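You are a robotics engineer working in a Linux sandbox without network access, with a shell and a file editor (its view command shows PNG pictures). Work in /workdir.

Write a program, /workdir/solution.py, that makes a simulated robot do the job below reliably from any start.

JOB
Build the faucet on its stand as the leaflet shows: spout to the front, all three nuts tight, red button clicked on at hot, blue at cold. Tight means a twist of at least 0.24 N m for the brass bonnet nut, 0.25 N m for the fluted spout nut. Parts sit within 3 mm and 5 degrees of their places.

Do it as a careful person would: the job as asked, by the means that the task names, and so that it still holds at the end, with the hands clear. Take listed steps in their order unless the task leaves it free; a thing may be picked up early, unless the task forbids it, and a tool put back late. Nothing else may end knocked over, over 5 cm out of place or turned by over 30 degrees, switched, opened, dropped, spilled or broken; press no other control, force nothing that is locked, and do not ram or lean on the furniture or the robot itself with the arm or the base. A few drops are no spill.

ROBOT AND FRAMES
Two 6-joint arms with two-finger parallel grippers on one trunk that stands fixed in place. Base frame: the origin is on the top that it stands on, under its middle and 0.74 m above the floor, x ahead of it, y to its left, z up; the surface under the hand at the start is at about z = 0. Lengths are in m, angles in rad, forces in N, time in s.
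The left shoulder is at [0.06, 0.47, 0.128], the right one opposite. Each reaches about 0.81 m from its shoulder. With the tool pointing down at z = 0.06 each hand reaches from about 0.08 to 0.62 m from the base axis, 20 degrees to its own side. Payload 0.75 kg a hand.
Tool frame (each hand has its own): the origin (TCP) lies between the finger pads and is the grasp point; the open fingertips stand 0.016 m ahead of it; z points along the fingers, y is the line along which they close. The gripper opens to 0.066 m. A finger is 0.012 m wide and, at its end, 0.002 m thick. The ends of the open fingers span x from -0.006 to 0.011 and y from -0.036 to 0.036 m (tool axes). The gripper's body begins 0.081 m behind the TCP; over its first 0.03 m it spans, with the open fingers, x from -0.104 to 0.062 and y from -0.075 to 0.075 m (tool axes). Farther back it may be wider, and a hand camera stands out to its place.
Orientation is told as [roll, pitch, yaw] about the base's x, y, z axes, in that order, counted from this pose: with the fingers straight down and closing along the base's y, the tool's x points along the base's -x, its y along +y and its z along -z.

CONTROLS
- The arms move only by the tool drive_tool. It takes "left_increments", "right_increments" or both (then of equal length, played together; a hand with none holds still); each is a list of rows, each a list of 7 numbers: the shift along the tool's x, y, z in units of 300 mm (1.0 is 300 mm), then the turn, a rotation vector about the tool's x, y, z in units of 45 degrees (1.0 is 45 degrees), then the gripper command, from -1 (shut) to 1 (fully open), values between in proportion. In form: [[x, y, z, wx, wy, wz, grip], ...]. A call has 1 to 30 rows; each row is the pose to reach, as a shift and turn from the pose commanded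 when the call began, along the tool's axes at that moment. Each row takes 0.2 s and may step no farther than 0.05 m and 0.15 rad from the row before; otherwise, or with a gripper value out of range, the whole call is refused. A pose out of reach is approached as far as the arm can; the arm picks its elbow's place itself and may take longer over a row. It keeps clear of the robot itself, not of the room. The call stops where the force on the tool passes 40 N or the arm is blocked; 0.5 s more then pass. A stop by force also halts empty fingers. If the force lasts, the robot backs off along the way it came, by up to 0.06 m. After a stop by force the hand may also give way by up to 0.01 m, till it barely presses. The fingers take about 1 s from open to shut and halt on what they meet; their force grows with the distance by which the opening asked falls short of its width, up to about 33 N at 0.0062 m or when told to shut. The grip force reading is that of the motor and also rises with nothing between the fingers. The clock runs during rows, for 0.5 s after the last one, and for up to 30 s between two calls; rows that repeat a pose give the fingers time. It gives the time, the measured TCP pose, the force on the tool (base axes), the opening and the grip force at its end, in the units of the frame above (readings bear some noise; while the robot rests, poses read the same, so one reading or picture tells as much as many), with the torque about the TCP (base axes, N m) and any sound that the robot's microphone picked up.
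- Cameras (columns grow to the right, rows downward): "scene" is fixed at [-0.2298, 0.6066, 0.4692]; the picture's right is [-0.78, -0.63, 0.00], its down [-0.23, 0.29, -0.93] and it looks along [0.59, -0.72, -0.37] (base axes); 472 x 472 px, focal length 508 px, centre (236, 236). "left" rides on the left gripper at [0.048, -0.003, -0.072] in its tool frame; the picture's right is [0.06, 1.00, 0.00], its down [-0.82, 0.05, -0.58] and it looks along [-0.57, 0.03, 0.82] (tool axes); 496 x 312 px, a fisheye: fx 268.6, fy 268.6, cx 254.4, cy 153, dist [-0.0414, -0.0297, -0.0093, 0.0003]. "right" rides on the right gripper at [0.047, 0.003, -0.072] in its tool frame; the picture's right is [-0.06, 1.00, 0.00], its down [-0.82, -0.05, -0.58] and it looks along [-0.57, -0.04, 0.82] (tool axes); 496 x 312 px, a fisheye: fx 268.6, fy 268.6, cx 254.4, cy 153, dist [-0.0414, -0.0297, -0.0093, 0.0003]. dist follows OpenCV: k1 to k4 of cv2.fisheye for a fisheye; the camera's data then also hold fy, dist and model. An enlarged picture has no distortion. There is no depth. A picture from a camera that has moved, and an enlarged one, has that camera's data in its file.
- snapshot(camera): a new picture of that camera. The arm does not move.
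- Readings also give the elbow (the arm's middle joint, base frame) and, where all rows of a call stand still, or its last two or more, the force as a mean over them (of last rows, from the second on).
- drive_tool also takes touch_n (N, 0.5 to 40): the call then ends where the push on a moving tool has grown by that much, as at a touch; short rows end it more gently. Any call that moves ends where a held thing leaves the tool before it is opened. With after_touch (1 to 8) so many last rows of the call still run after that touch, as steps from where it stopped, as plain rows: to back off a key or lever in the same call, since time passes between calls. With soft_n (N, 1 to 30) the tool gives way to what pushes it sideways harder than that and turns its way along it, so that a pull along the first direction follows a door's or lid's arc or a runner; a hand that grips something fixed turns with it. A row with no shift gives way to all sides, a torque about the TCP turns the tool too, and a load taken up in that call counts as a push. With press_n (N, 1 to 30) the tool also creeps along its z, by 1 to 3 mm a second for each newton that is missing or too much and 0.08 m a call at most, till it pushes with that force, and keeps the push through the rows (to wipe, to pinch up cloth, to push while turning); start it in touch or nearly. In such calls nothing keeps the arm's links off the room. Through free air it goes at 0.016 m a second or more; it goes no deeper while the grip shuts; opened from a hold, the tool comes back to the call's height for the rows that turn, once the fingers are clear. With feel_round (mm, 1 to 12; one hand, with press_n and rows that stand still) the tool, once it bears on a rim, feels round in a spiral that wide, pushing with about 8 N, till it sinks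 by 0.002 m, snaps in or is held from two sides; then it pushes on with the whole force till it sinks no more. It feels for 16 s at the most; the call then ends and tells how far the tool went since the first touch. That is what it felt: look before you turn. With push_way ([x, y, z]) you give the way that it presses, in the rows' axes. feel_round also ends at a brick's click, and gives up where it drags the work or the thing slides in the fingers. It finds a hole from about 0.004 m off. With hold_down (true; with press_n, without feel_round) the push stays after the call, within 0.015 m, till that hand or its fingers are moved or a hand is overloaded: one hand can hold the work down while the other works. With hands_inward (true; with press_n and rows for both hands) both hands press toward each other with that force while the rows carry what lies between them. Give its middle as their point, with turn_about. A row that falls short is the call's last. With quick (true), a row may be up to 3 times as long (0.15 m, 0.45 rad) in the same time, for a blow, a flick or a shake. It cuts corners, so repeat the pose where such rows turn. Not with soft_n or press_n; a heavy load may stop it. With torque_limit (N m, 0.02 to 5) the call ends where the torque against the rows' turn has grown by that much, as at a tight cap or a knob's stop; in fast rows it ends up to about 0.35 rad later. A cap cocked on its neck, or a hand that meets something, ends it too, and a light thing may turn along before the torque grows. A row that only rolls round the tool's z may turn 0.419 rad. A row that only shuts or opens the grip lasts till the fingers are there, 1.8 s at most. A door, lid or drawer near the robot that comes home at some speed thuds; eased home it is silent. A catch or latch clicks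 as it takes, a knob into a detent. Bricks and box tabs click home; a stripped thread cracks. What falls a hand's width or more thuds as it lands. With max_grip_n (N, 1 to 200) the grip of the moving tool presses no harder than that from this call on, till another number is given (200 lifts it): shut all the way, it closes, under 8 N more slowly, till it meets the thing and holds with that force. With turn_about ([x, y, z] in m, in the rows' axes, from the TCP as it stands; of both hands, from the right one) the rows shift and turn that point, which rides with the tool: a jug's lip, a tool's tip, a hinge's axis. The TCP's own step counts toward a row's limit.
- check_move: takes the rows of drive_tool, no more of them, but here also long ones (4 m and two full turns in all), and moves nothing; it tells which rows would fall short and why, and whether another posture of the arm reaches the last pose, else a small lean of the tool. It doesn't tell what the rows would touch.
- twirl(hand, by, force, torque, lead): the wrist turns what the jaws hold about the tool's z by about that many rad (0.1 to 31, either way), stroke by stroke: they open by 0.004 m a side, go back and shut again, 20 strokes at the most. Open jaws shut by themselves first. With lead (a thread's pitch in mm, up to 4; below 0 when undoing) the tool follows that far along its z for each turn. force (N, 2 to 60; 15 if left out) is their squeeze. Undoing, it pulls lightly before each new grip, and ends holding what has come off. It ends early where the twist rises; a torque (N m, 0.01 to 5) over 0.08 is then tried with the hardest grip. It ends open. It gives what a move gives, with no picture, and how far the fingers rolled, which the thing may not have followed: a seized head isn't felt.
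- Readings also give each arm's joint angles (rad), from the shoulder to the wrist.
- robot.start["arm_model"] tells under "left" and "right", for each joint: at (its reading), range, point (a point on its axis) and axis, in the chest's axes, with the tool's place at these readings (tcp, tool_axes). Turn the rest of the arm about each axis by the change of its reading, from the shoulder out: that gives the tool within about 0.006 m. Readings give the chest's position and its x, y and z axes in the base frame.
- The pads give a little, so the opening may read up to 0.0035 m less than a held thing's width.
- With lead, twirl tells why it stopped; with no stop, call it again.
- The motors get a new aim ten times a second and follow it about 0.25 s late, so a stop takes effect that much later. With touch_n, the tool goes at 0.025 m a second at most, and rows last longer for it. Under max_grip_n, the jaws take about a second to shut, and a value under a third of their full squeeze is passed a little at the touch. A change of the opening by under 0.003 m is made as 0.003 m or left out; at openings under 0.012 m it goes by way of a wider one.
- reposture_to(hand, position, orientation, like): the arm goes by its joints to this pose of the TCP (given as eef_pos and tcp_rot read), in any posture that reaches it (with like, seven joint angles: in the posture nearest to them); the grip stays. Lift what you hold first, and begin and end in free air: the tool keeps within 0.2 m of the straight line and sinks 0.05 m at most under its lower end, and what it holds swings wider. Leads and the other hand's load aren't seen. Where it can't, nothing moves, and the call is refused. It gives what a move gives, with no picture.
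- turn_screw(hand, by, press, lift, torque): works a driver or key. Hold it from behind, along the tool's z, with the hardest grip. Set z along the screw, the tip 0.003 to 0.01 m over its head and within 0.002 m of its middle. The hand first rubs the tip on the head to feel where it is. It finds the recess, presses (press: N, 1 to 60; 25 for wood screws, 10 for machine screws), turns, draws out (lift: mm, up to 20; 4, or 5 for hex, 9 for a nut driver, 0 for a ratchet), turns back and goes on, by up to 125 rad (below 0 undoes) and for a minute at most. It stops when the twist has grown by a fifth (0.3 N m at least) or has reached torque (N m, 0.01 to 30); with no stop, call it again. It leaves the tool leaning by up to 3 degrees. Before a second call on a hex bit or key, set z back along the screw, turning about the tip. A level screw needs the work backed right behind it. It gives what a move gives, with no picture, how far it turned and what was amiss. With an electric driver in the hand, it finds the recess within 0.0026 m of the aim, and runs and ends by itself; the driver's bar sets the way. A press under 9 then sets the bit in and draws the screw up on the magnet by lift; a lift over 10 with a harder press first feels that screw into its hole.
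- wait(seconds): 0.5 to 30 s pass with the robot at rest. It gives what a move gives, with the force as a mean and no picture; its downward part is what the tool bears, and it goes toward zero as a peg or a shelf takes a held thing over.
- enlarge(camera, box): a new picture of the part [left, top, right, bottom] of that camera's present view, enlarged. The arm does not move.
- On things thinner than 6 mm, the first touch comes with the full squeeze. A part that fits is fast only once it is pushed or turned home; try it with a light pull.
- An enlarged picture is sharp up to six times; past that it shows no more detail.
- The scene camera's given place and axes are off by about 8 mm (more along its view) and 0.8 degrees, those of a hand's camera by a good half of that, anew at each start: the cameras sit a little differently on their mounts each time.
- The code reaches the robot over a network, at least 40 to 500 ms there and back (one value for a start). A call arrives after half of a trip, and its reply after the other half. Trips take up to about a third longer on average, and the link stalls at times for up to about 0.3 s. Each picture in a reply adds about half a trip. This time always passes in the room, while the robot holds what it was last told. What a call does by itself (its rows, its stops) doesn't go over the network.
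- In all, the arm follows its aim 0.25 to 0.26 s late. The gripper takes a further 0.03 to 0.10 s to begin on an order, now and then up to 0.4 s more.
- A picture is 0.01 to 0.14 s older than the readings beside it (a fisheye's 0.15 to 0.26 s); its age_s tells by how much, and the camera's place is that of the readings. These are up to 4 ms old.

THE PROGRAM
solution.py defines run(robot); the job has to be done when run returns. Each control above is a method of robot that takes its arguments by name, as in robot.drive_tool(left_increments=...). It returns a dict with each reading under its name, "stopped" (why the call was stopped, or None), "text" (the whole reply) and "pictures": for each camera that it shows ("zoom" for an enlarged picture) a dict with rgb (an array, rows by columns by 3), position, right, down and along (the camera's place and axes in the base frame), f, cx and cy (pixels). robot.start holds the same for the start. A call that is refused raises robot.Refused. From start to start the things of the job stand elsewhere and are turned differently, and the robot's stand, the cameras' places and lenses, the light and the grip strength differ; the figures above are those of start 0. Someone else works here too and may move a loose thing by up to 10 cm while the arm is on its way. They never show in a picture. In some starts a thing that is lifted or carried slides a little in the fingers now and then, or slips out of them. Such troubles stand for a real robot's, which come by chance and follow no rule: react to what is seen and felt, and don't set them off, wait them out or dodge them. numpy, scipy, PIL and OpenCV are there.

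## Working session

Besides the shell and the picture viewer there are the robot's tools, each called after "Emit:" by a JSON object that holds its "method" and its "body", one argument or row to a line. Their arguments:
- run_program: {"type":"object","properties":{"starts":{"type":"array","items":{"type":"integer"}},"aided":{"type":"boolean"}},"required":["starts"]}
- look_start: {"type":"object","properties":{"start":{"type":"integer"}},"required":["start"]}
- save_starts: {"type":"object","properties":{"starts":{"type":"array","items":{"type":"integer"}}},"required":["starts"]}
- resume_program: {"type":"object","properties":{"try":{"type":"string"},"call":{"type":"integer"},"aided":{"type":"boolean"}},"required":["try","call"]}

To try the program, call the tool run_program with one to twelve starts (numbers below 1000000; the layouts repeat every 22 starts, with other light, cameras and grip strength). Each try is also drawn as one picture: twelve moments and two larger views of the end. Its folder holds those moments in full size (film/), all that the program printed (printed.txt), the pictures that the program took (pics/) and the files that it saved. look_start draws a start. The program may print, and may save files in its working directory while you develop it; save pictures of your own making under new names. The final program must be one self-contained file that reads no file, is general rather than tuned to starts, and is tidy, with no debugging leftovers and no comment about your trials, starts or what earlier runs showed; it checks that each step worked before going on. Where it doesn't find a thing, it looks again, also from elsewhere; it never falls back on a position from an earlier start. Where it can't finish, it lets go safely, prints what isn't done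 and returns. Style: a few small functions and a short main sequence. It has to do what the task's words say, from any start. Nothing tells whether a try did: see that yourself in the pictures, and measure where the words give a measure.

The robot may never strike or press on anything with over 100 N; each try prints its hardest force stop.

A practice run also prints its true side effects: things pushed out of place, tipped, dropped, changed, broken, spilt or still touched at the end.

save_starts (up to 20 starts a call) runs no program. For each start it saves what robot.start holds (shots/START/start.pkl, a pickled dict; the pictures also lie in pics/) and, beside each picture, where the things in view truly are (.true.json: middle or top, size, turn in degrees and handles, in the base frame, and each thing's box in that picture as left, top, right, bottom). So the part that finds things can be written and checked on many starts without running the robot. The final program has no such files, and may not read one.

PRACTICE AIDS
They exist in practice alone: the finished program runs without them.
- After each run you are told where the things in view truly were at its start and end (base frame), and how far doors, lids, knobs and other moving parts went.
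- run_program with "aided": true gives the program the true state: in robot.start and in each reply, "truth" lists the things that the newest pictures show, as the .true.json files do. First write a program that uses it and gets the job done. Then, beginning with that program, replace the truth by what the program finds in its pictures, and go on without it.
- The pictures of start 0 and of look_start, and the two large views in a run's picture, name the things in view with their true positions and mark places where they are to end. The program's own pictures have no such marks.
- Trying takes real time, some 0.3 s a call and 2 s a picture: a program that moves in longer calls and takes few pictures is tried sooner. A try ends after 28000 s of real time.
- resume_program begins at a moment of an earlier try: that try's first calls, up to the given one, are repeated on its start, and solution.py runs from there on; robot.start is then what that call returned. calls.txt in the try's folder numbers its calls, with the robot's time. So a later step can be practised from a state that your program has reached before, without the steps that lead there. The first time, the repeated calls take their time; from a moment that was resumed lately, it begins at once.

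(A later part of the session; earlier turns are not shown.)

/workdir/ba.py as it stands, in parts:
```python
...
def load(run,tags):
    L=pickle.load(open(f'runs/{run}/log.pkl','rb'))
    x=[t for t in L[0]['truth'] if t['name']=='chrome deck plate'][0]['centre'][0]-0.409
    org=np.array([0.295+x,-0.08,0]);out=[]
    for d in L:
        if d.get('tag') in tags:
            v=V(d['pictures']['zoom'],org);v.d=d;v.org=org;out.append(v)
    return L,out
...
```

```bash
cd /workdir; ls; ls runs; cat mk.sh dev.py; wc -l src/*; cat src/a_geometry.py
```

```text
D.pkl
__pycache__
ba.py
ba2.py
base.py
dev.py
e1.py
kin.py
km.pkl
km.py
km2.py
lib.py
mk.sh
mont.py
pics
runs
shots
solution.py
src
st.py
start0
v
003_start0
004_start1
004_start8
005_start0
005_start17
005_start6
006_start19
006_start9
007_start19
008_start19
008_start9
#!/bin/bash
# usage: mk.sh experiment.py
cd /workdir; cat src/[a-z]_*.py > lib.py; cat lib.py dev.py "$@" > solution.py; python3 -m py_compile solution.py


# ---- development aids
import pickle, time
np.set_printoptions(precision=2, suppress=True, linewidth=200)
_LOG = open('dev.log', 'w') if __name__ != 'lib' else None
def log(*a):
    print(*a, file=_LOG, flush=True)
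_N = [0]
def keep(view, tag, **kw):
    _N[0] += 1
    name = 'k%03d_%s' % (_N[0], tag)
    cv2.imwrite(name + '.png', view.rgb[..., ::-1].astype(np.uint8))
    pickle.dump(dict(f=view.f, centre=view.centre, camera=view.camera, clear=np.packbits(view.clear), **kw), open(name + '.pkl', 'wb'))
    return name
def mm(step):
    return np.r_[step[:3] * 1000, np.degrees(step[3:])]
  204 src/a_geometry.py
  224 src/b_hand.py
  428 total
import cv2
import numpy as np
from scipy.ndimage import gaussian_filter1d
from scipy.spatial.transform import Rotation

cv2.setNumThreads(1)
MM = 0.001
UP = np.array([0.0, 0.0, 1.0])


class Trouble(Exception):
    """A step did not work out."""


# ---------------------------------------------------------------- poses

def turn(vector):
    return cv2.Rodrigues(np.asarray(vector, float))[0]


def pose(position=(0, 0, 0), rotation=np.eye(3)):
    matrix = np.eye(4)
    matrix[:3, :3], matrix[:3, 3] = rotation, position
    return matrix


def nudged(matrix, step):
    """The pose shifted by step[:3] and turned by step[3:] about its own origin."""
    return pose(matrix[:3, 3] + step[:3], turn(step[3:]) @ matrix[:3, :3])


def gap(a, b):
    """The step that nudges pose a into pose b."""
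    return np.r_[b[:3, 3] - a[:3, 3], Rotation.from_matrix(b[:3, :3] @ a[:3, :3].T).as_rotvec()]


def raised(matrix, height):
    return pose(matrix[:3, 3] + height * UP, matrix[:3, :3])


def placed(matrix, points):
    return points @ matrix[:3, :3].T + matrix[:3, 3]


def pointing(yaw, lean=0.0):
    """Tool axes with the camera facing along yaw and the fingers leaning out that way."""
    return turn(yaw * UP) @ turn([0, -lean, 0]) @ np.diag([-1.0, 1.0, -1.0])


def unit(vectors):
    return vectors / (np.linalg.norm(vectors, axis=-1, keepdims=True) + 1e-12)


def slopes(function, size, step=1e-5):
    """Value and Jacobian of a vector function at zero."""
    value = function(np.zeros(size))
    return value, np.stack([(function(e * step) - value) / step for e in np.eye(size)], -1)


# ---------------------------------------------------------------- pictures

def camera_pose(picture):
    axes = np.array([picture['right'], picture['down'], picture['along']]).T
    return pose(picture['position'], Rotation.from_matrix(axes).as_matrix())


class View:
    """An undistorted picture with its camera's pose in the kit's frame."""

    def __init__(self, picture, camera, fingers=()):
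        self.rgb = picture['rgb'].astype(np.float32)
        self.f, self.centre = picture['f'], np.array([picture['cx'], picture['cy']]) - 0.5
        self.camera = camera
        self.clear = np.zeros(self.rgb.shape[:2], np.uint8)
        self.clear[3:-3, 3:-3] = 1
        for corners in fingers:
            hull = cv2.convexHull(self.pixels(corners, np.eye(4)).round().astype(np.int32))
            cv2.fillConvexPoly(self.clear, hull, 0)

    @property
    def eye(self):
        return self.camera[:3, 3]

    def pixels(self, points, camera=None):
        camera = self.camera if camera is None else camera
        local = (points - camera[:3, 3]) @ camera[:3, :3]
        return np.clip(self.centre + self.f * local[..., :2] / np.maximum(local[..., 2:], 1e-4), -2e4, 2e4)

    def colours(self, pixels):
        return cv2.remap(self.rgb, pixels.astype(np.float32), None, cv2.INTER_LINEAR, borderMode=cv2.BORDER_REPLICATE)

    def shows(self, pixels):
        x, y = np.clip(pixels.round().astype(int), 0, np.array(self.clear.shape[::-1]) - 1).T
        return self.clear[y, x].T > 0

    def edges(self, points, along, tint, reach):
        """Near each point of an outline, the strongest edge across it: place, normal and strength.

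        The outline runs anticlockwise round what it bounds; tint weighs the colours so that this is
        the brighter side, or is zero where any change of colour will do.
        """
        at = self.pixels(points)
        run = unit(self.pixels(points + 1e-5 * along) - at)
        normal = np.c_[-run[:, 1], run[:, 0]]
        offsets = np.arange(-np.ceil(reach.max()) - 2, np.ceil(reach.max()) + 2.1, 0.5)
        across = at[:, None] + offsets[:, None] * normal[:, None]
        change = -2 * gaussian_filter1d(self.colours(across), 1.6, axis=1, order=1)
        score = np.where(tint.any(1)[:, None], (change * tint[:, None]).sum(2), np.linalg.norm(change, axis=2))
        peaks = (score >= np.roll(score, 1, 1)) & (score > np.roll(score, -1, 1)) & (abs(offsets) <= reach[:, None])
        merit = np.where(peaks & self.shows(across), score * np.exp(-(offsets / reach[:, None]) ** 2), 0)
        best, rows = np.clip(merit.argmax(1), 1, len(offsets) - 2), np.arange(len(at))
        before, peak, after = (score[rows, best + k] for k in (-1, 0, 1))
        offset = offsets[best] + np.clip(0.25 * (before - after) / np.minimum(before - 2 * peak + after, -1e-6), -0.5, 0.5)
        return at + offset[:, None] * normal, normal, np.where(merit[rows, best] > 0, peak, 0)


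def robust_step(misses, jacobian, weights, scale, prior, moved):
    """The step that brings an outline onto its edges, and the information that these give."""
    step = np.zeros(len(prior))
    for _ in range(8):
        trust = weights / (1 + ((misses + jacobian @ step) / scale) ** 2) ** 2
        information = (jacobian.T * trust) @ jacobian
        step = -np.linalg.solve(information + prior, (jacobian.T * trust) @ misses + prior @ moved)
    return step, information


# ---------------------------------------------------------------- the board and the stand
# The kit's frame: origin on the bench under the middle of the stand, x to the back, y toward HOT.

BOARD_TOP, STAND_TOP = 12 * MM, 42.5 * MM
BOARD = np.array([-87.4, 177.3, -350, 350]) * MM
STAND = np.array([-55.05, 55.05, -150.1, 150.1]) * MM
STAND_BEVEL = 2.5 * MM
LABELS = ((np.array([-51.7, -33.3, 76.5, 126.8]) * MM, STAND_TOP, (1, -1, 0)),
          (np.array([-51.7, -33.3, -126.8, -76.5]) * MM, STAND_TOP, (-1, 0, 1)),
          (np.array([-87.3, -63.5, -325.5, -205.2]) * MM, BOARD_TOP, (-0.3, 0.3, 1)))


def sides(rectangle, height):
    """Points, direction and outward normal of each side of a level rectangle."""
    x0, x1, y0, y1 = rectangle
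    corners = np.array([[x0, y0, height], [x1, y0, height], [x1, y1, height], [x0, y1, height]])
    for a, b in zip(corners, np.roll(corners, -1, 0)):
        count = int(np.linalg.norm(b - a) / (4 * MM))
        yield a + (np.arange(count)[:, None] + 0.5) / count * (b - a), unit(b - a), np.cross(unit(b - a), UP)


def kit_outline(eye):
    """The edges of board, stand and labels as seen from the eye: points, directions and tints."""
    lines = []
    for points, along, out in sides(BOARD, BOARD_TOP):
        lines.append((points * [1, 1, (eye - points[0]) @ out < 0], along, (1, 0, -1)))
    for points, along, out in sides(STAND, STAND_TOP):
        beyond, above = (eye - points[0]) @ out, eye[2] - STAND_TOP
        if beyond < 0:
            lines.append((points + STAND_BEVEL * (unit(out * above - UP * beyond) - out - UP), along, (-1, 0, 1)))
    lines += [(points, along, tint) for rectangle, height, tint in LABELS for points, along, _ in sides(rectangle, height)]
    return [np.vstack([np.broadcast_to(line[k], line[0].shape) for line in lines]).astype(float) for k in range(3)]


def fit_camera(view, doubt):
    """Moves the view's camera onto the kit's edges; gives the information won and the share that fits."""
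    first, prior = view.camera, np.linalg.inv(doubt)
    for narrowing in (1, 1, 0.6, 0.35, 0.2, 0.1, 0.05, 0):
        points, along, tint = kit_outline(view.eye)
        seen = view.shows(view.pixels(points))
        if seen.sum() < 30:
            return np.zeros((6, 6)), 0
        points, along, tint = points[seen], along[seen], tint[seen]
        at, jacobian = slopes(lambda step: view.pixels(points, nudged(view.camera, step)), 6)
        spread = np.sqrt(np.einsum('nij,jk,nik->n', jacobian, doubt, jacobian))
        reach = 2 + np.minimum(3 * spread, 45) * narrowing
        found, normal, strength = view.edges(points, along, tint, reach)
        misses, jacobian = ((at - found) * normal).sum(1), np.einsum('ni,nij->nj', normal, jacobian)
        step, information = robust_step(misses, jacobian, (strength > 7) * 3.0, reach / 3, prior, gap(first, view.camera))
        view.camera = nudged(view.camera, step)
    return information, np.mean((strength > 7) & (abs(misses) < 0.8))


def overhead(view, xs, ys, height):
    """The picture laid out on a level plane, and where it shows that plane."""
    pixels = view.pixels(np.stack(np.broadcast_arrays(xs[:, None], ys[None], height), -1))
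    return view.colours(pixels), view.shows(pixels)


def find_kit(view):
    """The kit's rough pose in the frame of the view's camera pose, by the look of the stand; or None."""
    cell = 4 * MM
    xs, ys = np.arange(0, 0.7, cell), np.arange(-0.5, 0.5, cell)
    rgb, shown = overhead(view, xs, ys, STAND_TOP)
    chroma = np.dstack([rgb[..., 0] - rgb[..., 2], rgb[..., 0] - rgb[..., 1]]) / (rgb.sum(2, keepdims=True) + 30)
    chroma = (chroma * shown[..., None]).astype(np.float32)
    grid = np.stack(np.meshgrid(*[np.arange(-45, 46) * cell] * 2, indexing='ij'), -1)
    best = (0.45, None)
    for yaw in np.radians(np.arange(-180, 180, 4)):
        x, y = (grid @ turn(yaw * UP)[:2, :2]).transpose(2, 0, 1)
        pattern = np.zeros((*x.shape, 2), np.float32)
        for (x0, x1, y0, y1), colour in ((BOARD * 2, (-0.15, -0.08)), (BOARD, (0.2, 0.08)), (STAND, (0, 0)),
                                         (LABELS[0][0], (0.3, 0.3)), (LABELS[1][0], (-0.3, -0.1))):
            pattern[(x0 < x) & (x < x1) & (y0 < y) & (y < y1)] = colour
        _, score, _, (column, row) = cv2.minMaxLoc(cv2.matchTemplate(chroma, pattern, cv2.TM_CCOEFF_NORMED))
        if score > best[0]:
            best = (score, pose((xs[row + 45], ys[column + 45], 0), turn(yaw * UP)))
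    return best[1]
```

```bash
cd /workdir; cat src/b_hand.py; cat e1.py
```

```text
# ---------------------------------------------------------------- the arms

JOINTS = [0, 1, 3, 4, 5, 6]
OPEN = 66 * MM
TIP = 16 * MM
STIFFNESS = np.array([180, 120, 200, 90, 75, 14.0])
# One finger as two convex pieces, from its pad's face outward (tool axes).
FINGER = np.array([[[-7, -0.5, 17], [7, -0.5, 17], [-7, 4, 17], [7, 4, 17],
                    [-14, -0.5, -40], [14, -0.5, -40], [-14, 26, -30], [14, 26, -30]],
                   [[-14, 10, -20], [15, 10, -20], [-14, 30, -22], [15, 30, -22],
                    [-14, -0.5, -58], [14, -0.5, -58], [-14, 55, -50], [18, 55, -45]]]) * MM


class Chain:
    """An arm's kinematics as the motors tell them, in the base frame."""

    def __init__(self, start, side):
        model, chest = start['arm_model'][side], pose(start['chest position'], np.array(start['chest axes']).T)
        self.zero, self.range = np.array(model['at'])[JOINTS], np.array(model['range'])[JOINTS]
        self.points = placed(chest, np.array(model['point'])[JOINTS])
        self.axes = unit(np.array(model['axis'])[JOINTS] @ chest[:3, :3].T)
        self.tool = chest @ pose(model['tcp'], Rotation.from_matrix(np.array(model['tool_axes']).T).as_matrix())

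    def forward(self, angles):
        """The tool's pose and the Jacobian."""
        moved, points, axes = np.eye(4), [], []
        for point, axis, angle in zip(self.points, self.axes, angles - self.zero):
            points.append(placed(moved, point))
            axes.append(moved[:3, :3] @ axis)
            rotation = turn(axis * angle)
            moved = moved @ pose(point - rotation @ point, rotation)
        tool = moved @ self.tool
        return tool, np.vstack([np.cross(axes, tool[:3, 3] - np.array(points)).T, np.transpose(axes)])

    def inverse(self, goal, angles, forward=None):
        """Joint angles for a pose, or None where it is out of reach."""
        for _ in range(40):
            tool, jacobian = (forward or self.forward)(angles)
            miss = gap(tool, goal)
            if abs(miss).max() < 2e-5:
                return angles
            step = np.linalg.solve(jacobian.T @ jacobian + 1e-6 * np.eye(6), jacobian.T @ miss)
            angles = np.clip(angles + step * min(1, 0.4 / abs(step).max()), *self.range.T)
        return None


class Hand:
    """An arm with its gripper and camera. It works in the kit's frame and learns its own errors.

    The errors are: joint offsets (0-5), sag (6-7), the camera's mount (8-13), the base's place (14-17)
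    and a rest (18-23) that holds only near where it was seen.
    """

    REST = np.array([0.7, 0.7, 0.7, 2, 2, 1.5]) * MM

    def __init__(self, robot, side):
        self.robot, self.side, self.chain = robot, side, Chain(robot.start, side)
        self.mount = np.linalg.inv(self.chain.tool) @ camera_pose(robot.start['pictures'][side])
        self.lens = robot.start['pictures'][side]
        self.kit = np.eye(4)
        self.errors = np.zeros(24)
        self.doubt = np.diag(np.r_[0.03, 0.015, 0.015, 0.05, 0.02, 0.05, 0.03, 0.03, [0.004] * 3, [0.006] * 3,
                                   0.015, 0.015, 0.002, 0.04, self.REST] ** 2)
        self.angles = self.order = self.chain.zero
        self.play = np.array([[-4, -20, -9, -2, -4, -4], [4, 12, 6, 2, 4, 4]]) * MM
        self.opening = OPEN
        self.note(robot.start)

    # ---- where the hand is

    def true_forward(self, angles, errors=None):
        errors = self.errors if errors is None else errors
        forearm = 0.3 * np.cos(angles[1] + angles[2] - 1.37)
        sag = np.array([0, errors[6] * (0.306 * np.sin(angles[1] + 0.196) + forearm - 0.45), errors[7] * (forearm - 0.3), 0, 0, 0])
        tool, jacobian = self.chain.forward(angles + errors[:6] + sag)
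        base = pose(errors[14:17], turn(errors[17] * UP)) @ np.linalg.inv(self.kit)
        return nudged(base @ tool, errors[18:]), np.kron(np.eye(2), base[:3, :3]) @ jacobian

    def camera(self, errors=None):
        errors = self.errors if errors is None else errors
        return self.true_forward(self.angles, errors)[0] @ nudged(self.mount, errors[8:14])

    @property
    def tool(self):
        return self.true_forward(self.angles)[0]

    def angles_for(self, goal, near=None):
        return self.chain.inverse(goal, self.angles if near is None else near, self.true_forward)

    def note(self, reply):
        """Takes in the readings of a reply."""
        self.reply, side = reply, self.side
        self.width, self.force = reply[side + '_width'], np.array(reply[side + '_wrist_force'])
        rotation = Rotation.from_euler('xyz', reply[side + '_tcp_rot']).as_matrix() @ pointing(0)
        self.arrive(pose(reply[side + '_eef_pos'], rotation), np.array(reply[side + '_joint angles'])[JOINTS])

    def arrive(self, tool, near):
        """Follows the hand to a read pose; the farther it went, the less of the local rest holds."""
        angles = self.chain.inverse(tool, near)
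        angles = near if angles is None else angles
        keep = np.ones(24)
        keep[18:] = np.exp(-np.linalg.norm((angles - self.angles) * [1, 1, 0.6, 1, 0.6, 0.3]) / 0.6)
        self.errors = self.errors * keep
        self.doubt = self.doubt * np.outer(keep, keep) + np.diag(np.r_[np.zeros(18), self.REST ** 2] * (1 - keep ** 2))
        self.angles = angles

    # ---- seeing

    def fingers(self):
        """The fingers' pieces in the camera's frame."""
        to_camera = np.linalg.inv(nudged(self.mount, self.errors[8:14]))
        return [placed(to_camera, (piece + [0, self.width / 2, 0]) * [1, sign, 1]) for piece in FINGER for sign in (1, -1)]

    def picture(self, box):
        picture = self.robot.enlarge(camera=self.side, box=[float(edge) for edge in box])['pictures']['zoom']
        self.arrive(camera_pose(picture) @ np.linalg.inv(self.mount), self.angles)
        return View(picture, self.camera(), self.fingers())

    def close_up(self, point, radius):
        """An enlarged picture of a ball round the point."""
        camera, lens = self.camera(), self.lens
        local = (point - camera[:3, 3]) @ camera[:3, :3]
        matrix = np.array([[lens['f'], 0, lens['cx']], [0, lens['fy'], lens['cy']], [0, 0, 1]])
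        middle = cv2.fisheye.projectPoints(local[None, None], np.zeros(3), np.zeros(3), matrix, np.array(lens['dist']))[0][0, 0]
        half, size = lens['f'] * radius / np.linalg.norm(local), np.array(lens['rgb'].shape[1::-1])
        middle = np.clip(middle, 5, size - 5)
        return self.picture([*np.maximum(middle - half, 0), *np.minimum(middle + half, size)])

    def locate(self, view=None):
        """Finds where the hand truly is from the kit's edges in a wide picture, which it returns."""
        view = view or self.picture([60, 0, 450, 220])
        expected = self.camera()
        _, jacobian = slopes(lambda step: gap(expected, self.camera(self.errors + step)), 24)
        doubt = jacobian @ self.doubt @ jacobian.T + np.diag([0.2 * MM] * 3 + [0.001] * 3) ** 2
        for widening in (1, 9, 50):
            view.camera = expected
            information, share = fit_camera(view, doubt * widening)
            if share > 0.4:
                break
        view.share = share
        if share <= 0.4:
            view.camera = expected
            return view
        self.doubt[18:, 18:] += np.diag([0.2 * MM] * 3 + [0.001] * 3) ** 2 * widening
        doubt = jacobian @ self.doubt @ jacobian.T
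        gain = self.doubt @ jacobian.T @ np.linalg.inv(doubt)
        self.innov = gap(expected, view.camera)
        self.errors = self.errors + gain @ gap(expected, view.camera)
        self.doubt = self.doubt - gain @ (doubt - np.linalg.inv(np.linalg.inv(doubt) + information)) @ gain.T
        for _ in range(2):
            self.errors = self.errors + gain @ gap(self.camera(), view.camera)
        return view

    # ---- moving

    def send(self, orders, **options):
        """Drives through joint orders, and learns each joint's play from where it comes to rest."""
        for first in range(0, len(orders), 30):
            start, before, batch = self.chain.forward(self.order)[0], self.angles, orders[first:first + 30]
            steps = [gap(np.eye(4), np.linalg.inv(start) @ self.chain.forward(order)[0]) for order in batch]
            rows = [[*map(float, step / ([0.3] * 3 + [np.pi / 4] * 3)), 2 * self.opening / OPEN - 1] for step in steps]
            self.note(self.robot.drive_tool(**{self.side + '_increments': rows}, **options))
            self.order = batch[-1]
            if self.reply['stopped']:
                self.guess_order()
                return False
        return True

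    def guess_order(self):
        """After a call that chose its own end: the pose now commanded, told by the motors' pull."""
        tool, jacobian = self.chain.forward(self.angles)
        moment = self.reply[self.side + '_moment'] - np.cross(0.2 * tool[:3, 2], self.force)
        self.order = self.angles - jacobian.T @ np.r_[self.force, moment] / STIFFNESS

    def follow(self, path, rest=1, **options):
        """Goes through joint angles, leading each joint by its play in the way that it turns."""
        orders, last, lead = [], self.angles, self.order - self.angles
        way = np.zeros(6)
        for angles in path:
            turning = abs(angles - last) > 3e-4
            way = np.where(turning, np.sign(angles - last), way)
            lead = np.where(turning, np.where(way > 0, self.play[1], self.play[0]), lead)
            last = np.where(turning, angles, last)
            orders.append(np.clip(last + lead, *self.chain.range.T))
        done = self.send(orders + orders[-1:] * rest, **options)
        return done, way

    def learn_play(self, way):
        lead = self.order - self.angles
        self.play = np.where([way < 0, way > 0], lead, self.play)

    def move(self, goal, pace=30 * MM, rest=1, **options):
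        """Goes to the pose in a straight line; tells whether the call ran to its end."""
        start, angles, path = self.tool, self.angles, []
        step = gap(start, goal)
        count = int(max(np.linalg.norm(step[:3]) / pace, np.linalg.norm(step[3:]) / 0.11)) + 1
        for k in range(count):
            angles = self.angles_for(nudged(start, step * (k + 1) / count), angles)
            if angles is None:
                raise Trouble('a place is out of reach')
            path.append(angles)
        done, way = self.follow(path, rest, **options)
        if done:
            self.learn_play(way)
        return done

    def settle(self, goal, within=0.3 * MM, tries=5):
        """Works the last miss out, mostly with the wrist, whose joints stick least."""
        weights = 1 / np.array([0.1 * MM, 0.1 * MM, 0.5 * MM, 0.004, 0.004, 0.002])
        for n in range(tries):
            tool, jacobian = self.true_forward(self.angles)
            miss = gap(tool, goal)
            if np.hypot(*miss[:2]) < within and abs(miss[2]) < 3 * within and abs(miss[3:]).max() < 30 * within:
                return n
            jacobian = jacobian * weights[:, None]
            step = np.linalg.solve(jacobian.T @ jacobian + np.diag([500, 1000, 600, 100, 100, 100]) ** 2, jacobian.T @ (miss * weights))
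            self.learn_play(self.follow([self.angles + step])[1])
        return tries

    def jaws(self, opening, force=200):
        self.opening = opening
        return self.send([self.order], max_grip_n=force)

def run(robot):
    L, R = Hand(robot, 'left'), Hand(robot, 'right')
    L.move(pose([0.22, 0.33, 0.27], pointing(-0.5)))
    R.move(pose([0.33, -0.15, 0.28], pointing(0)))
    v = R.picture([20, 0, 490, 200])
    kit = find_kit(v)
    log('kit', kit[:3, 3], np.arctan2(kit[1, 0], kit[0, 0]))
    L.kit = R.kit = kit
    rng = np.random.default_rng(1)
    for h, sg in ((R, -1), (L, 1)):
        if h is L:
            L.errors[14:18] = R.errors[14:18]
        for y, z, yaw in ((0.07, 0.24, 0), (0.15, 0.22, 0.7), (0.28, 0.2, 1.5), (0.25, 0.16, -0.5), (0.2, 0.15, 0.3), (0.3, 0.13, 1.2), (0.12, 0.15, 0.8), (0.2, 0.13, 0.0)):
            if h is L: y = max(y, 0.22)
            goal = pose([0.02, sg * y, z], pointing(-sg * yaw))
            h.move(goal)
            m = gap(h.tool, goal)
            v = h.locate()
            log(h.side, 'miss', mm(m), 'share %.2f' % v.share, 'innov', mm(h.innov), 'dq', np.degrees(h.errors[:6]), 'sag', h.errors[6:8], 'cam', mm(h.errors[8:14]), h.errors[14:18] * 1000)
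            keep(v, 'loc', width=h.width, tool=h.tool)
        for k in range(12):
            goal = pose([rng.uniform(-0.02, 0.05), sg * rng.uniform(0.15, 0.3), rng.uniform(0.12, 0.16)], pointing(-sg * rng.uniform(0, 1.2)))
            h.move(goal); m = gap(h.tool, goal)
            v = h.locate(); i1 = h.innov
            n = h.settle(goal); m2 = gap(h.tool, goal)
            v = h.locate(); i2 = h.innov
            goal = raised(goal, -0.02)
            h.move(goal, pace=5 * MM); m3 = gap(h.tool, goal)
            log('miss', mm(m)[:3], 'innov', mm(i1), 'n', n, mm(m2), 'innov', mm(i2)[:3], 'down', mm(m3)[:3], (h.play * 1000).round().astype(int).ravel())
        for w in (66, 40, 20):
            h.jaws(w * MM)
            keep(h.picture([150, 50, 360, 260]), 'fing', width=h.width, tool=h.tool, mount=h.mount, errors=h.errors)
        h.jaws(OPEN)
        h.move(pose([-0.05, sg * 0.35, 0.27], pointing(-sg * 0.5)))
```

```bash
cd /workdir; ls v pics start0/pics runs/008_start19 | head -150; cat mont.py
```

```text
pics:

runs/008_start19:
calls.txt
dev.log
film
film.png
k001_loc.pkl
k001_loc.png
k002_loc.pkl
k002_loc.png
k003_loc.pkl
k003_loc.png
k004_loc.pkl
k004_loc.png
k005_loc.pkl
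k005_loc.png
k006_loc.pkl
k006_loc.png
k007_loc.pkl
k007_loc.png
k008_loc.pkl
k008_loc.png
k009_fing.pkl
k009_fing.png
k010_fing.pkl
k010_fing.png
k011_fing.pkl
k011_fing.png
k012_loc.pkl
k012_loc.png
k013_loc.pkl
k013_loc.png
k014_loc.pkl
k014_loc.png
k015_loc.pkl
k015_loc.png
k016_loc.pkl
k016_loc.png
k017_loc.pkl
k017_loc.png
k018_loc.pkl
k018_loc.png
k019_loc.pkl
k019_loc.png
k020_fing.pkl
k020_fing.png
k021_fing.pkl
k021_fing.png
k022_fing.pkl
k022_fing.png
pics
printed.txt
solution.py

start0/pics:
000_left.json
000_left.png
000_right.json
000_right.png
000_scene.json
000_scene.png

v:
a.png
b.png
import sys
from PIL import Image, ImageDraw
def mont(files, out, cols=3, rot=False, scale=1.0, label=True):
    ims=[Image.open(f).convert('RGB') for f in files]
    if rot: ims=[m.rotate(180) for m in ims]
    if scale!=1: ims=[m.resize((int(m.width*scale),int(m.height*scale)),Image.LANCZOS) for m in ims]
    w=max(m.width for m in ims); h=max(m.height for m in ims)
    rows=(len(ims)+cols-1)//cols
    W=Image.new('RGB',(w*cols,h*rows))
    for i,m in enumerate(ims):
        if label: ImageDraw.Draw(m).text((3,3),files[i].split('/')[-1],fill=(255,255,0))
        W.paste(m,(w*(i%cols),h*(i//cols)))
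    W.save(out)
if __name__=='__main__':
    import argparse
    a=argparse.ArgumentParser(); a.add_argument('f',nargs='+'); a.add_argument('-o',default='v/a.png'); a.add_argument('-c',type=int,default=3); a.add_argument('-r',action='store_true'); a.add_argument('-s',type=float,default=1.0)
    a=a.parse_args(); mont(a.f,a.o,a.c,a.r,a.s)
```

View /workdir/start0/pics/000_scene.png

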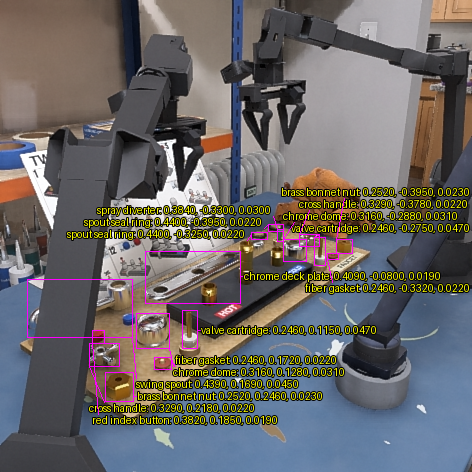

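```bash
cd /workdir; cat > ov.py <<'EOF'
import sys, pickle, numpy as np, cv2
for f in sys.argv[1:]:
    d=pickle.load(open(f.replace('.png','.pkl'),'rb')); im=cv2.imread(f)
    clear=np.unpackbits(d['clear'])[:im.shape[0]*im.shape[1]].reshape(im.shape[:2])
    cs,_=cv2.findContours(clear,cv2.RETR_LIST,cv2.CHAIN_APPROX_NONE)
    cv2.drawContours(im,cs,-1,(0,255,0),1)
    cv2.imwrite('v/o_'+f.split('/')[-1],im)
EOF
python3 ov.py runs/008_start19/k00{3,5,9}*.png runs/008_start19/k01{0,1,4}*.png; python3 mont.py -c 3 -o v/a.png v/o_*.png; rm v/o_*
```

```text
(no output)
```

View /workdir/v/a.png

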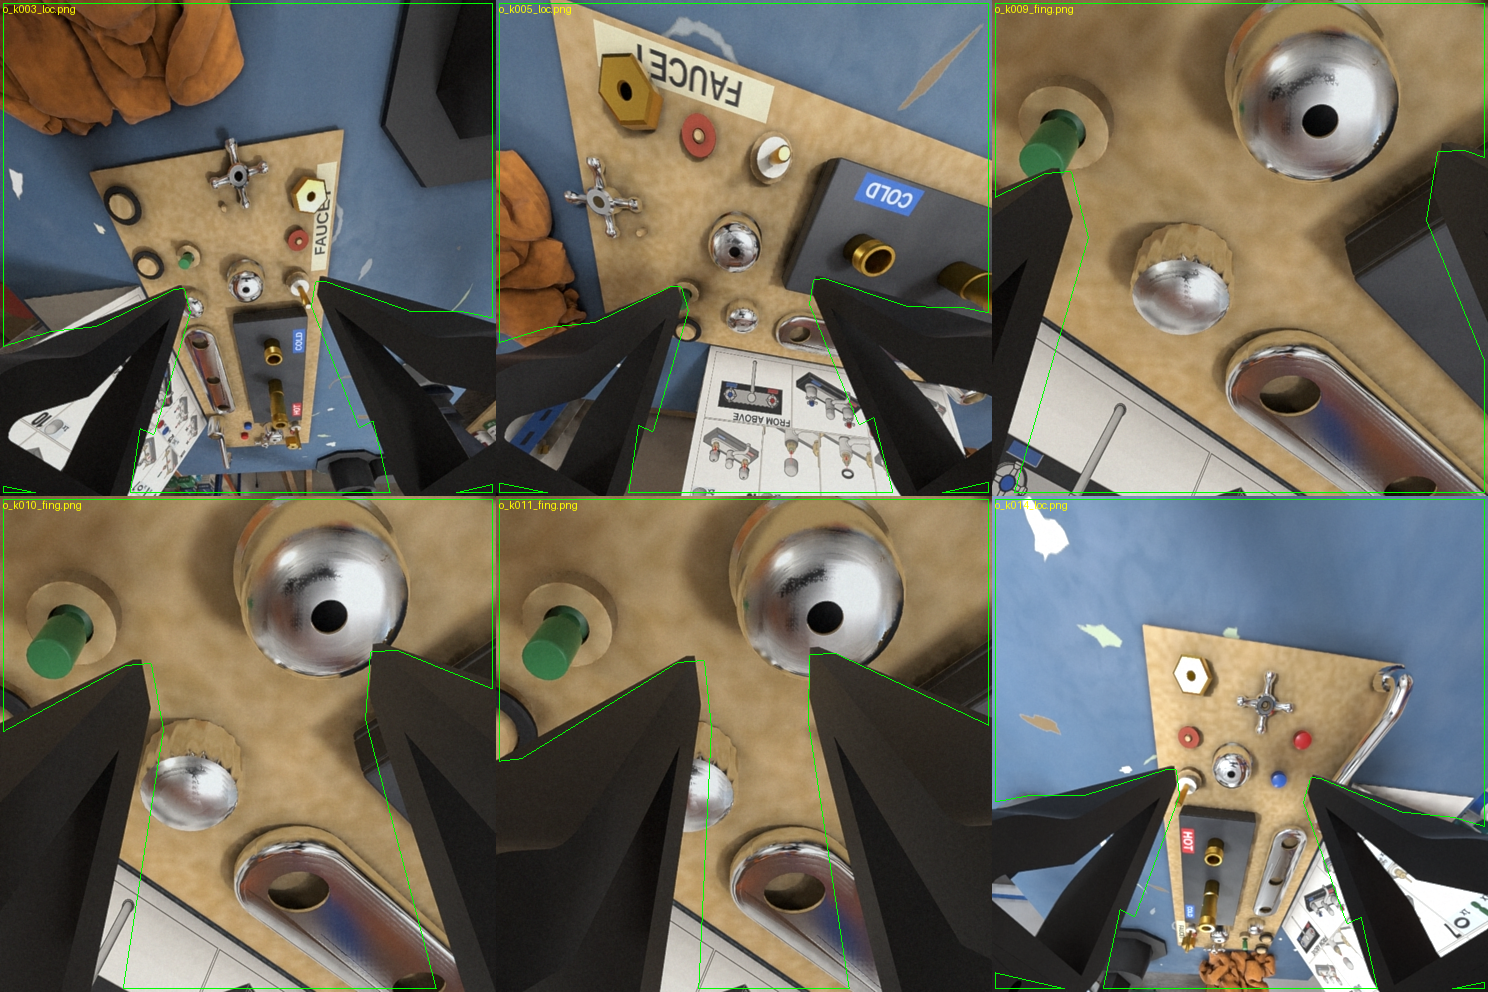

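```bash
cd /workdir; cut -c1-260 runs/008_start19/dev.log | head -24; sed -n 1,12p runs/008_start19/calls.txt | cut -c1-300; ls runs/007_start19 | head -20; ls runs/006_start19 | head
```

```text
kit [ 0.3 -0.1  0. ] 0.0
right miss [-1.7   1.    4.    0.4  -0.4  -0.12] share 0.92 innov [  9.87 -21.68   1.94   3.03   1.29  -0.87] dq [-1.48 -0.23 -0.16  2.92 -0.88 -0.3 ] sag [0. 0.] cam [-0.39 -1.39  1.43 -0.11 -0.01  0.  ] [  5.38 -19.64  -0.36   2.43]
right miss [ 0.51 -0.64 -2.74 -0.43  0.4   0.18] share 0.90 innov [ 1.99 -3.76 -0.11  0.13  0.05 -0.01] dq [-1.43 -0.17 -0.14  3.03 -0.89  0.57] sag [ 0. -0.] cam [ 4.69 -1.13  1.11 -0.11 -0.12  0.02] [  9.77 -20.85  -0.3   16.85]
right miss [ 1.25 -0.76 -2.49 -0.2   0.16  0.06] share 0.82 innov [-1.86  2.26 -0.62 -0.11 -0.12 -0.15] dq [-1.68 -0.51  0.18  2.98 -0.9  -0.19] sag [ 0.01 -0.  ] cam [ 4.79 -2.76  1.73 -0.12 -0.05  0.01] [ 10.32 -16.55  -0.51   6.78]
right miss [-0.42 -1.46  0.08 -0.49  0.15 -0.17] share 0.91 innov [ 1.56 -2.22  0.19  0.17  0.13  0.1 ] dq [-1.5  -0.41  0.28  3.02 -1.17  0.26] sag [ 0. -0.] cam [ 3.32 -2.26  0.64 -0.11  0.04  0.02] [  9.12 -19.17  -0.3   12.24]
right miss [-0.35  0.59 -0.41  0.05 -0.12 -0.08] share 0.94 innov [ 0.03 -0.23 -0.09  0.04  0.03  0.03] dq [-1.48 -0.42  0.32  3.02 -1.19  0.27] sag [ 0.01 -0.  ] cam [ 3.36 -2.28  0.59 -0.12  0.03  0.02] [  9.28 -19.2   -0.27  12.25]
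right miss [ 0.14 -0.32  0.05  0.01 -0.09  0.19] share 0.67 innov [-0.   -0.04  0.17  0.01  0.06 -0.02] dq [-1.49 -0.39  0.31  3.02 -1.19  0.26] sag [ 0.01 -0.01] cam [ 3.38 -2.3   0.45 -0.13  0.02  0.02] [  9.18 -19.21  -0.24  12.19]
right miss [-0.34 -0.73  0.87  0.17  0.38 -0.03] share 0.87 innov [ 0.4  -0.46 -0.13  0.04 -0.03 -0.01] dq [-1.52 -0.43  0.35  3.02 -1.19  0.2 ] sag [ 0.01 -0.01] cam [ 3.45 -2.35  0.52 -0.14  0.02  0.02] [  9.45 -18.99  -0.23  11.64]
right miss [-1.99  1.18  1.05  0.39  0.07 -0.32] share 0.91 innov [0.35 0.08 0.15 0.   0.12 0.23] dq [-1.55 -0.44  0.31  3.02 -1.16  0.16] sag [ 0.   -0.01] cam [ 3.46 -2.27  0.6  -0.13  0.03  0.02] [  9.32 -18.88  -0.26  12.09]
miss [ 1.19 -1.07 -0.47] innov [ 0.11 -0.19  0.31  0.04  0.13 -0.1 ] n 5 [-0.13  0.41 -0.12 -0.14  0.42  0.04] innov [-0.1   0.08 -0.1 ] down [-0.6  -0.88 -0.6 ] [  2 -16  -5  -7   2  -1   3  13   3  -1   1   8]
miss [-0.34  0.94  0.86] innov [ 0.03 -0.21 -0.3   0.01 -0.16  0.08] n 5 [ 0.43 -0.23  0.33 -0.02 -0.08 -0.46] innov [-0.36 -0.21  0.31] down [ 0.29 -0.33 -0.46] [  1 -15  -8  -7  -5   8   7  15   7  -4   4  12]
miss [ 0.2  -1.95  0.25] innov [ 0.06 -0.02 -0.02  0.06  0.04 -0.01] n 5 [ 0.01  0.28  0.53  0.46 -0.11  0.11] innov [ 0.   -0.08  0.12] down [-0.99 -0.67 -2.4 ] [ -2 -17  -2  -2 -11  -2   1   9  12   1  -2   3]
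miss [-0.13  1.21  2.63] innov [-0.19  0.06  0.05  0.05 -0.    0.04] n 5 [-0.22  0.16 -0.28 -0.22  0.36 -0.11] innov [ 0.06 -0.23 -0.44] down [ 0.01  0.01 -1.33] [  4 -16  -6 -10   0   6   4  16   4  -2   8  11]
miss [0.84 0.92 1.16] innov [-0.1   0.12  0.23 -0.01 -0.02  0.01] n 5 [ 0.   -0.86 -0.39  0.14  0.24 -0.06] innov [-0.31 -0.29  0.08] down [-1.   -1.26 -1.68] [ -4 -14  -4  -7  -1  -5   3  18   1  -1   4   9]
miss [0.49 1.02 2.37] innov [ 0.15  0.37  0.11  0.02 -0.05 -0.02] n 5 [-1.37 -0.23 -0.5   0.15  0.13  0.36] innov [-0.05 -0.01 -0.18] down [-0.91 -1.52 -0.19] [ -1 -20  -9  -3  -3  -4   1   8   8  -1   6  -1]
miss [ 2.43 -0.06  1.63] innov [ 0.56 -0.43  0.42  0.15  0.16  0.03] n 5 [ 0.28  0.34 -0.12 -0.31  0.52 -0.08] innov [ 0.02 -0.18 -0.09] down [-0.74 -1.18 -2.16] [ -1 -18 -11 -13   5   0   5  15   1  -1   9   9]
miss [-0.42  0.53 -0.42] innov [-0.24 -0.11 -0.55  0.02 -0.08  0.03] n 5 [ 0.57  0.24 -0.21  0.02 -0.04 -0.01] innov [-0.26 -0.07 -0.15] down [-1.87 -0.41 -1.79] [  4 -15  -9  -7  -2   1   5  12   6  -3   8   5]
miss [-0.22 -0.93  0.15] innov [-0.01  0.23  0.21 -0.08  0.02 -0.05] n 5 [ 0.69  0.11 -0.27  0.43 -0.48 -0.11] innov [-0.06 -0.03  0.26] down [-1.63  0.47 -1.38] [  2 -15  -4  -6  -3   5   2  10   8  -3   7   4]
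miss [1.71 1.88 1.44] innov [-0.05  0.04 -0.29 -0.03  0.01  0.04] n 5 [-0.29 -0.61 -0.49 -0.33  0.32 -0.09] innov [0.02 0.01 0.19] down [-0.38 -0.15 -2.47] [  2 -12  -7  -6   1   2   1  18   3  -5   5   7]
miss [-0.01 -0.68  1.8 ] innov [-0.15 -0.11 -0.23  0.07  0.11  0.02] n 5 [-0.03 -0.29  0.16  0.16 -0.66 -0.04] innov [ 0.29 -0.42  0.17] down [-0.63  0.9  -1.92] [  0 -17  -1 -10  -9   4   5   9  10  -4   5   5]
miss [1.66 0.87 1.66] innov [-0.18 -0.11  0.17 -0.01 -0.01 -0.01] n 5 [-1.07 -1.18  0.99 -0.19 -0.07  0.07] innov [ 0.15  0.02 -0.09] down [ 1.07  0.84 -0.57] [  0 -19  -9  -5  -2   2   4   7   7  -5   9   0]
left miss [-0.05  0.06 -0.99  0.29 -0.06 -0.15] share 0.92 innov [ 5.25 -3.81  4.52 -3.1   1.69  2.78] dq [-0.98 -0.21 -0.32  3.2  -0.78  1.61] sag [0. 0.] cam [-0.4  -0.03  0.46  0.08  0.   -0.02] [ 15.12 -19.39  -0.62  20.23]
left miss [-1.87  2.85  1.73 -0.19  0.21 -0.41] share 0.92 innov [-0.92  1.27  0.5   0.09  0.07  0.02] dq [-1.1  -0.23 -0.3   3.08 -0.71  1.56] sag [0. 0.] cam [ 0.92 -1.86  0.28  0.2   0.07 -0.01] [ 15.41 -18.44  -0.58  19.11]
left miss [ 3.15  2.18  5.09 -0.63 -0.39  0.63] share 0.82 innov [-0.45  0.09  0.3   0.13 -0.16 -0.05] dq [-1.03 -0.19 -0.35  2.97 -0.79  1.59] sag [0.01 0.  ] cam [ 0.63 -2.14  0.19  0.2   0.19 -0.01] [ 15.2  -17.71  -0.54  19.49]
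1 2.6 s drive_tool
2 3.9 s drive_tool
3 4.0 s enlarge
4 5.6 s drive_tool
5 5.8 s enlarge
6 8.2 s drive_tool
7 8.4 s enlarge
8 11.0 s drive_tool
9 11.1 s enlarge
10 15.9 s drive_tool
11 16.0 s enlarge
12 18.6 s drive_tool
calls.txt
film
film.png
pics
printed.txt
solution.py
calls.txt
film
film.png
log.pkl
pics
printed.txt
solution.py
```

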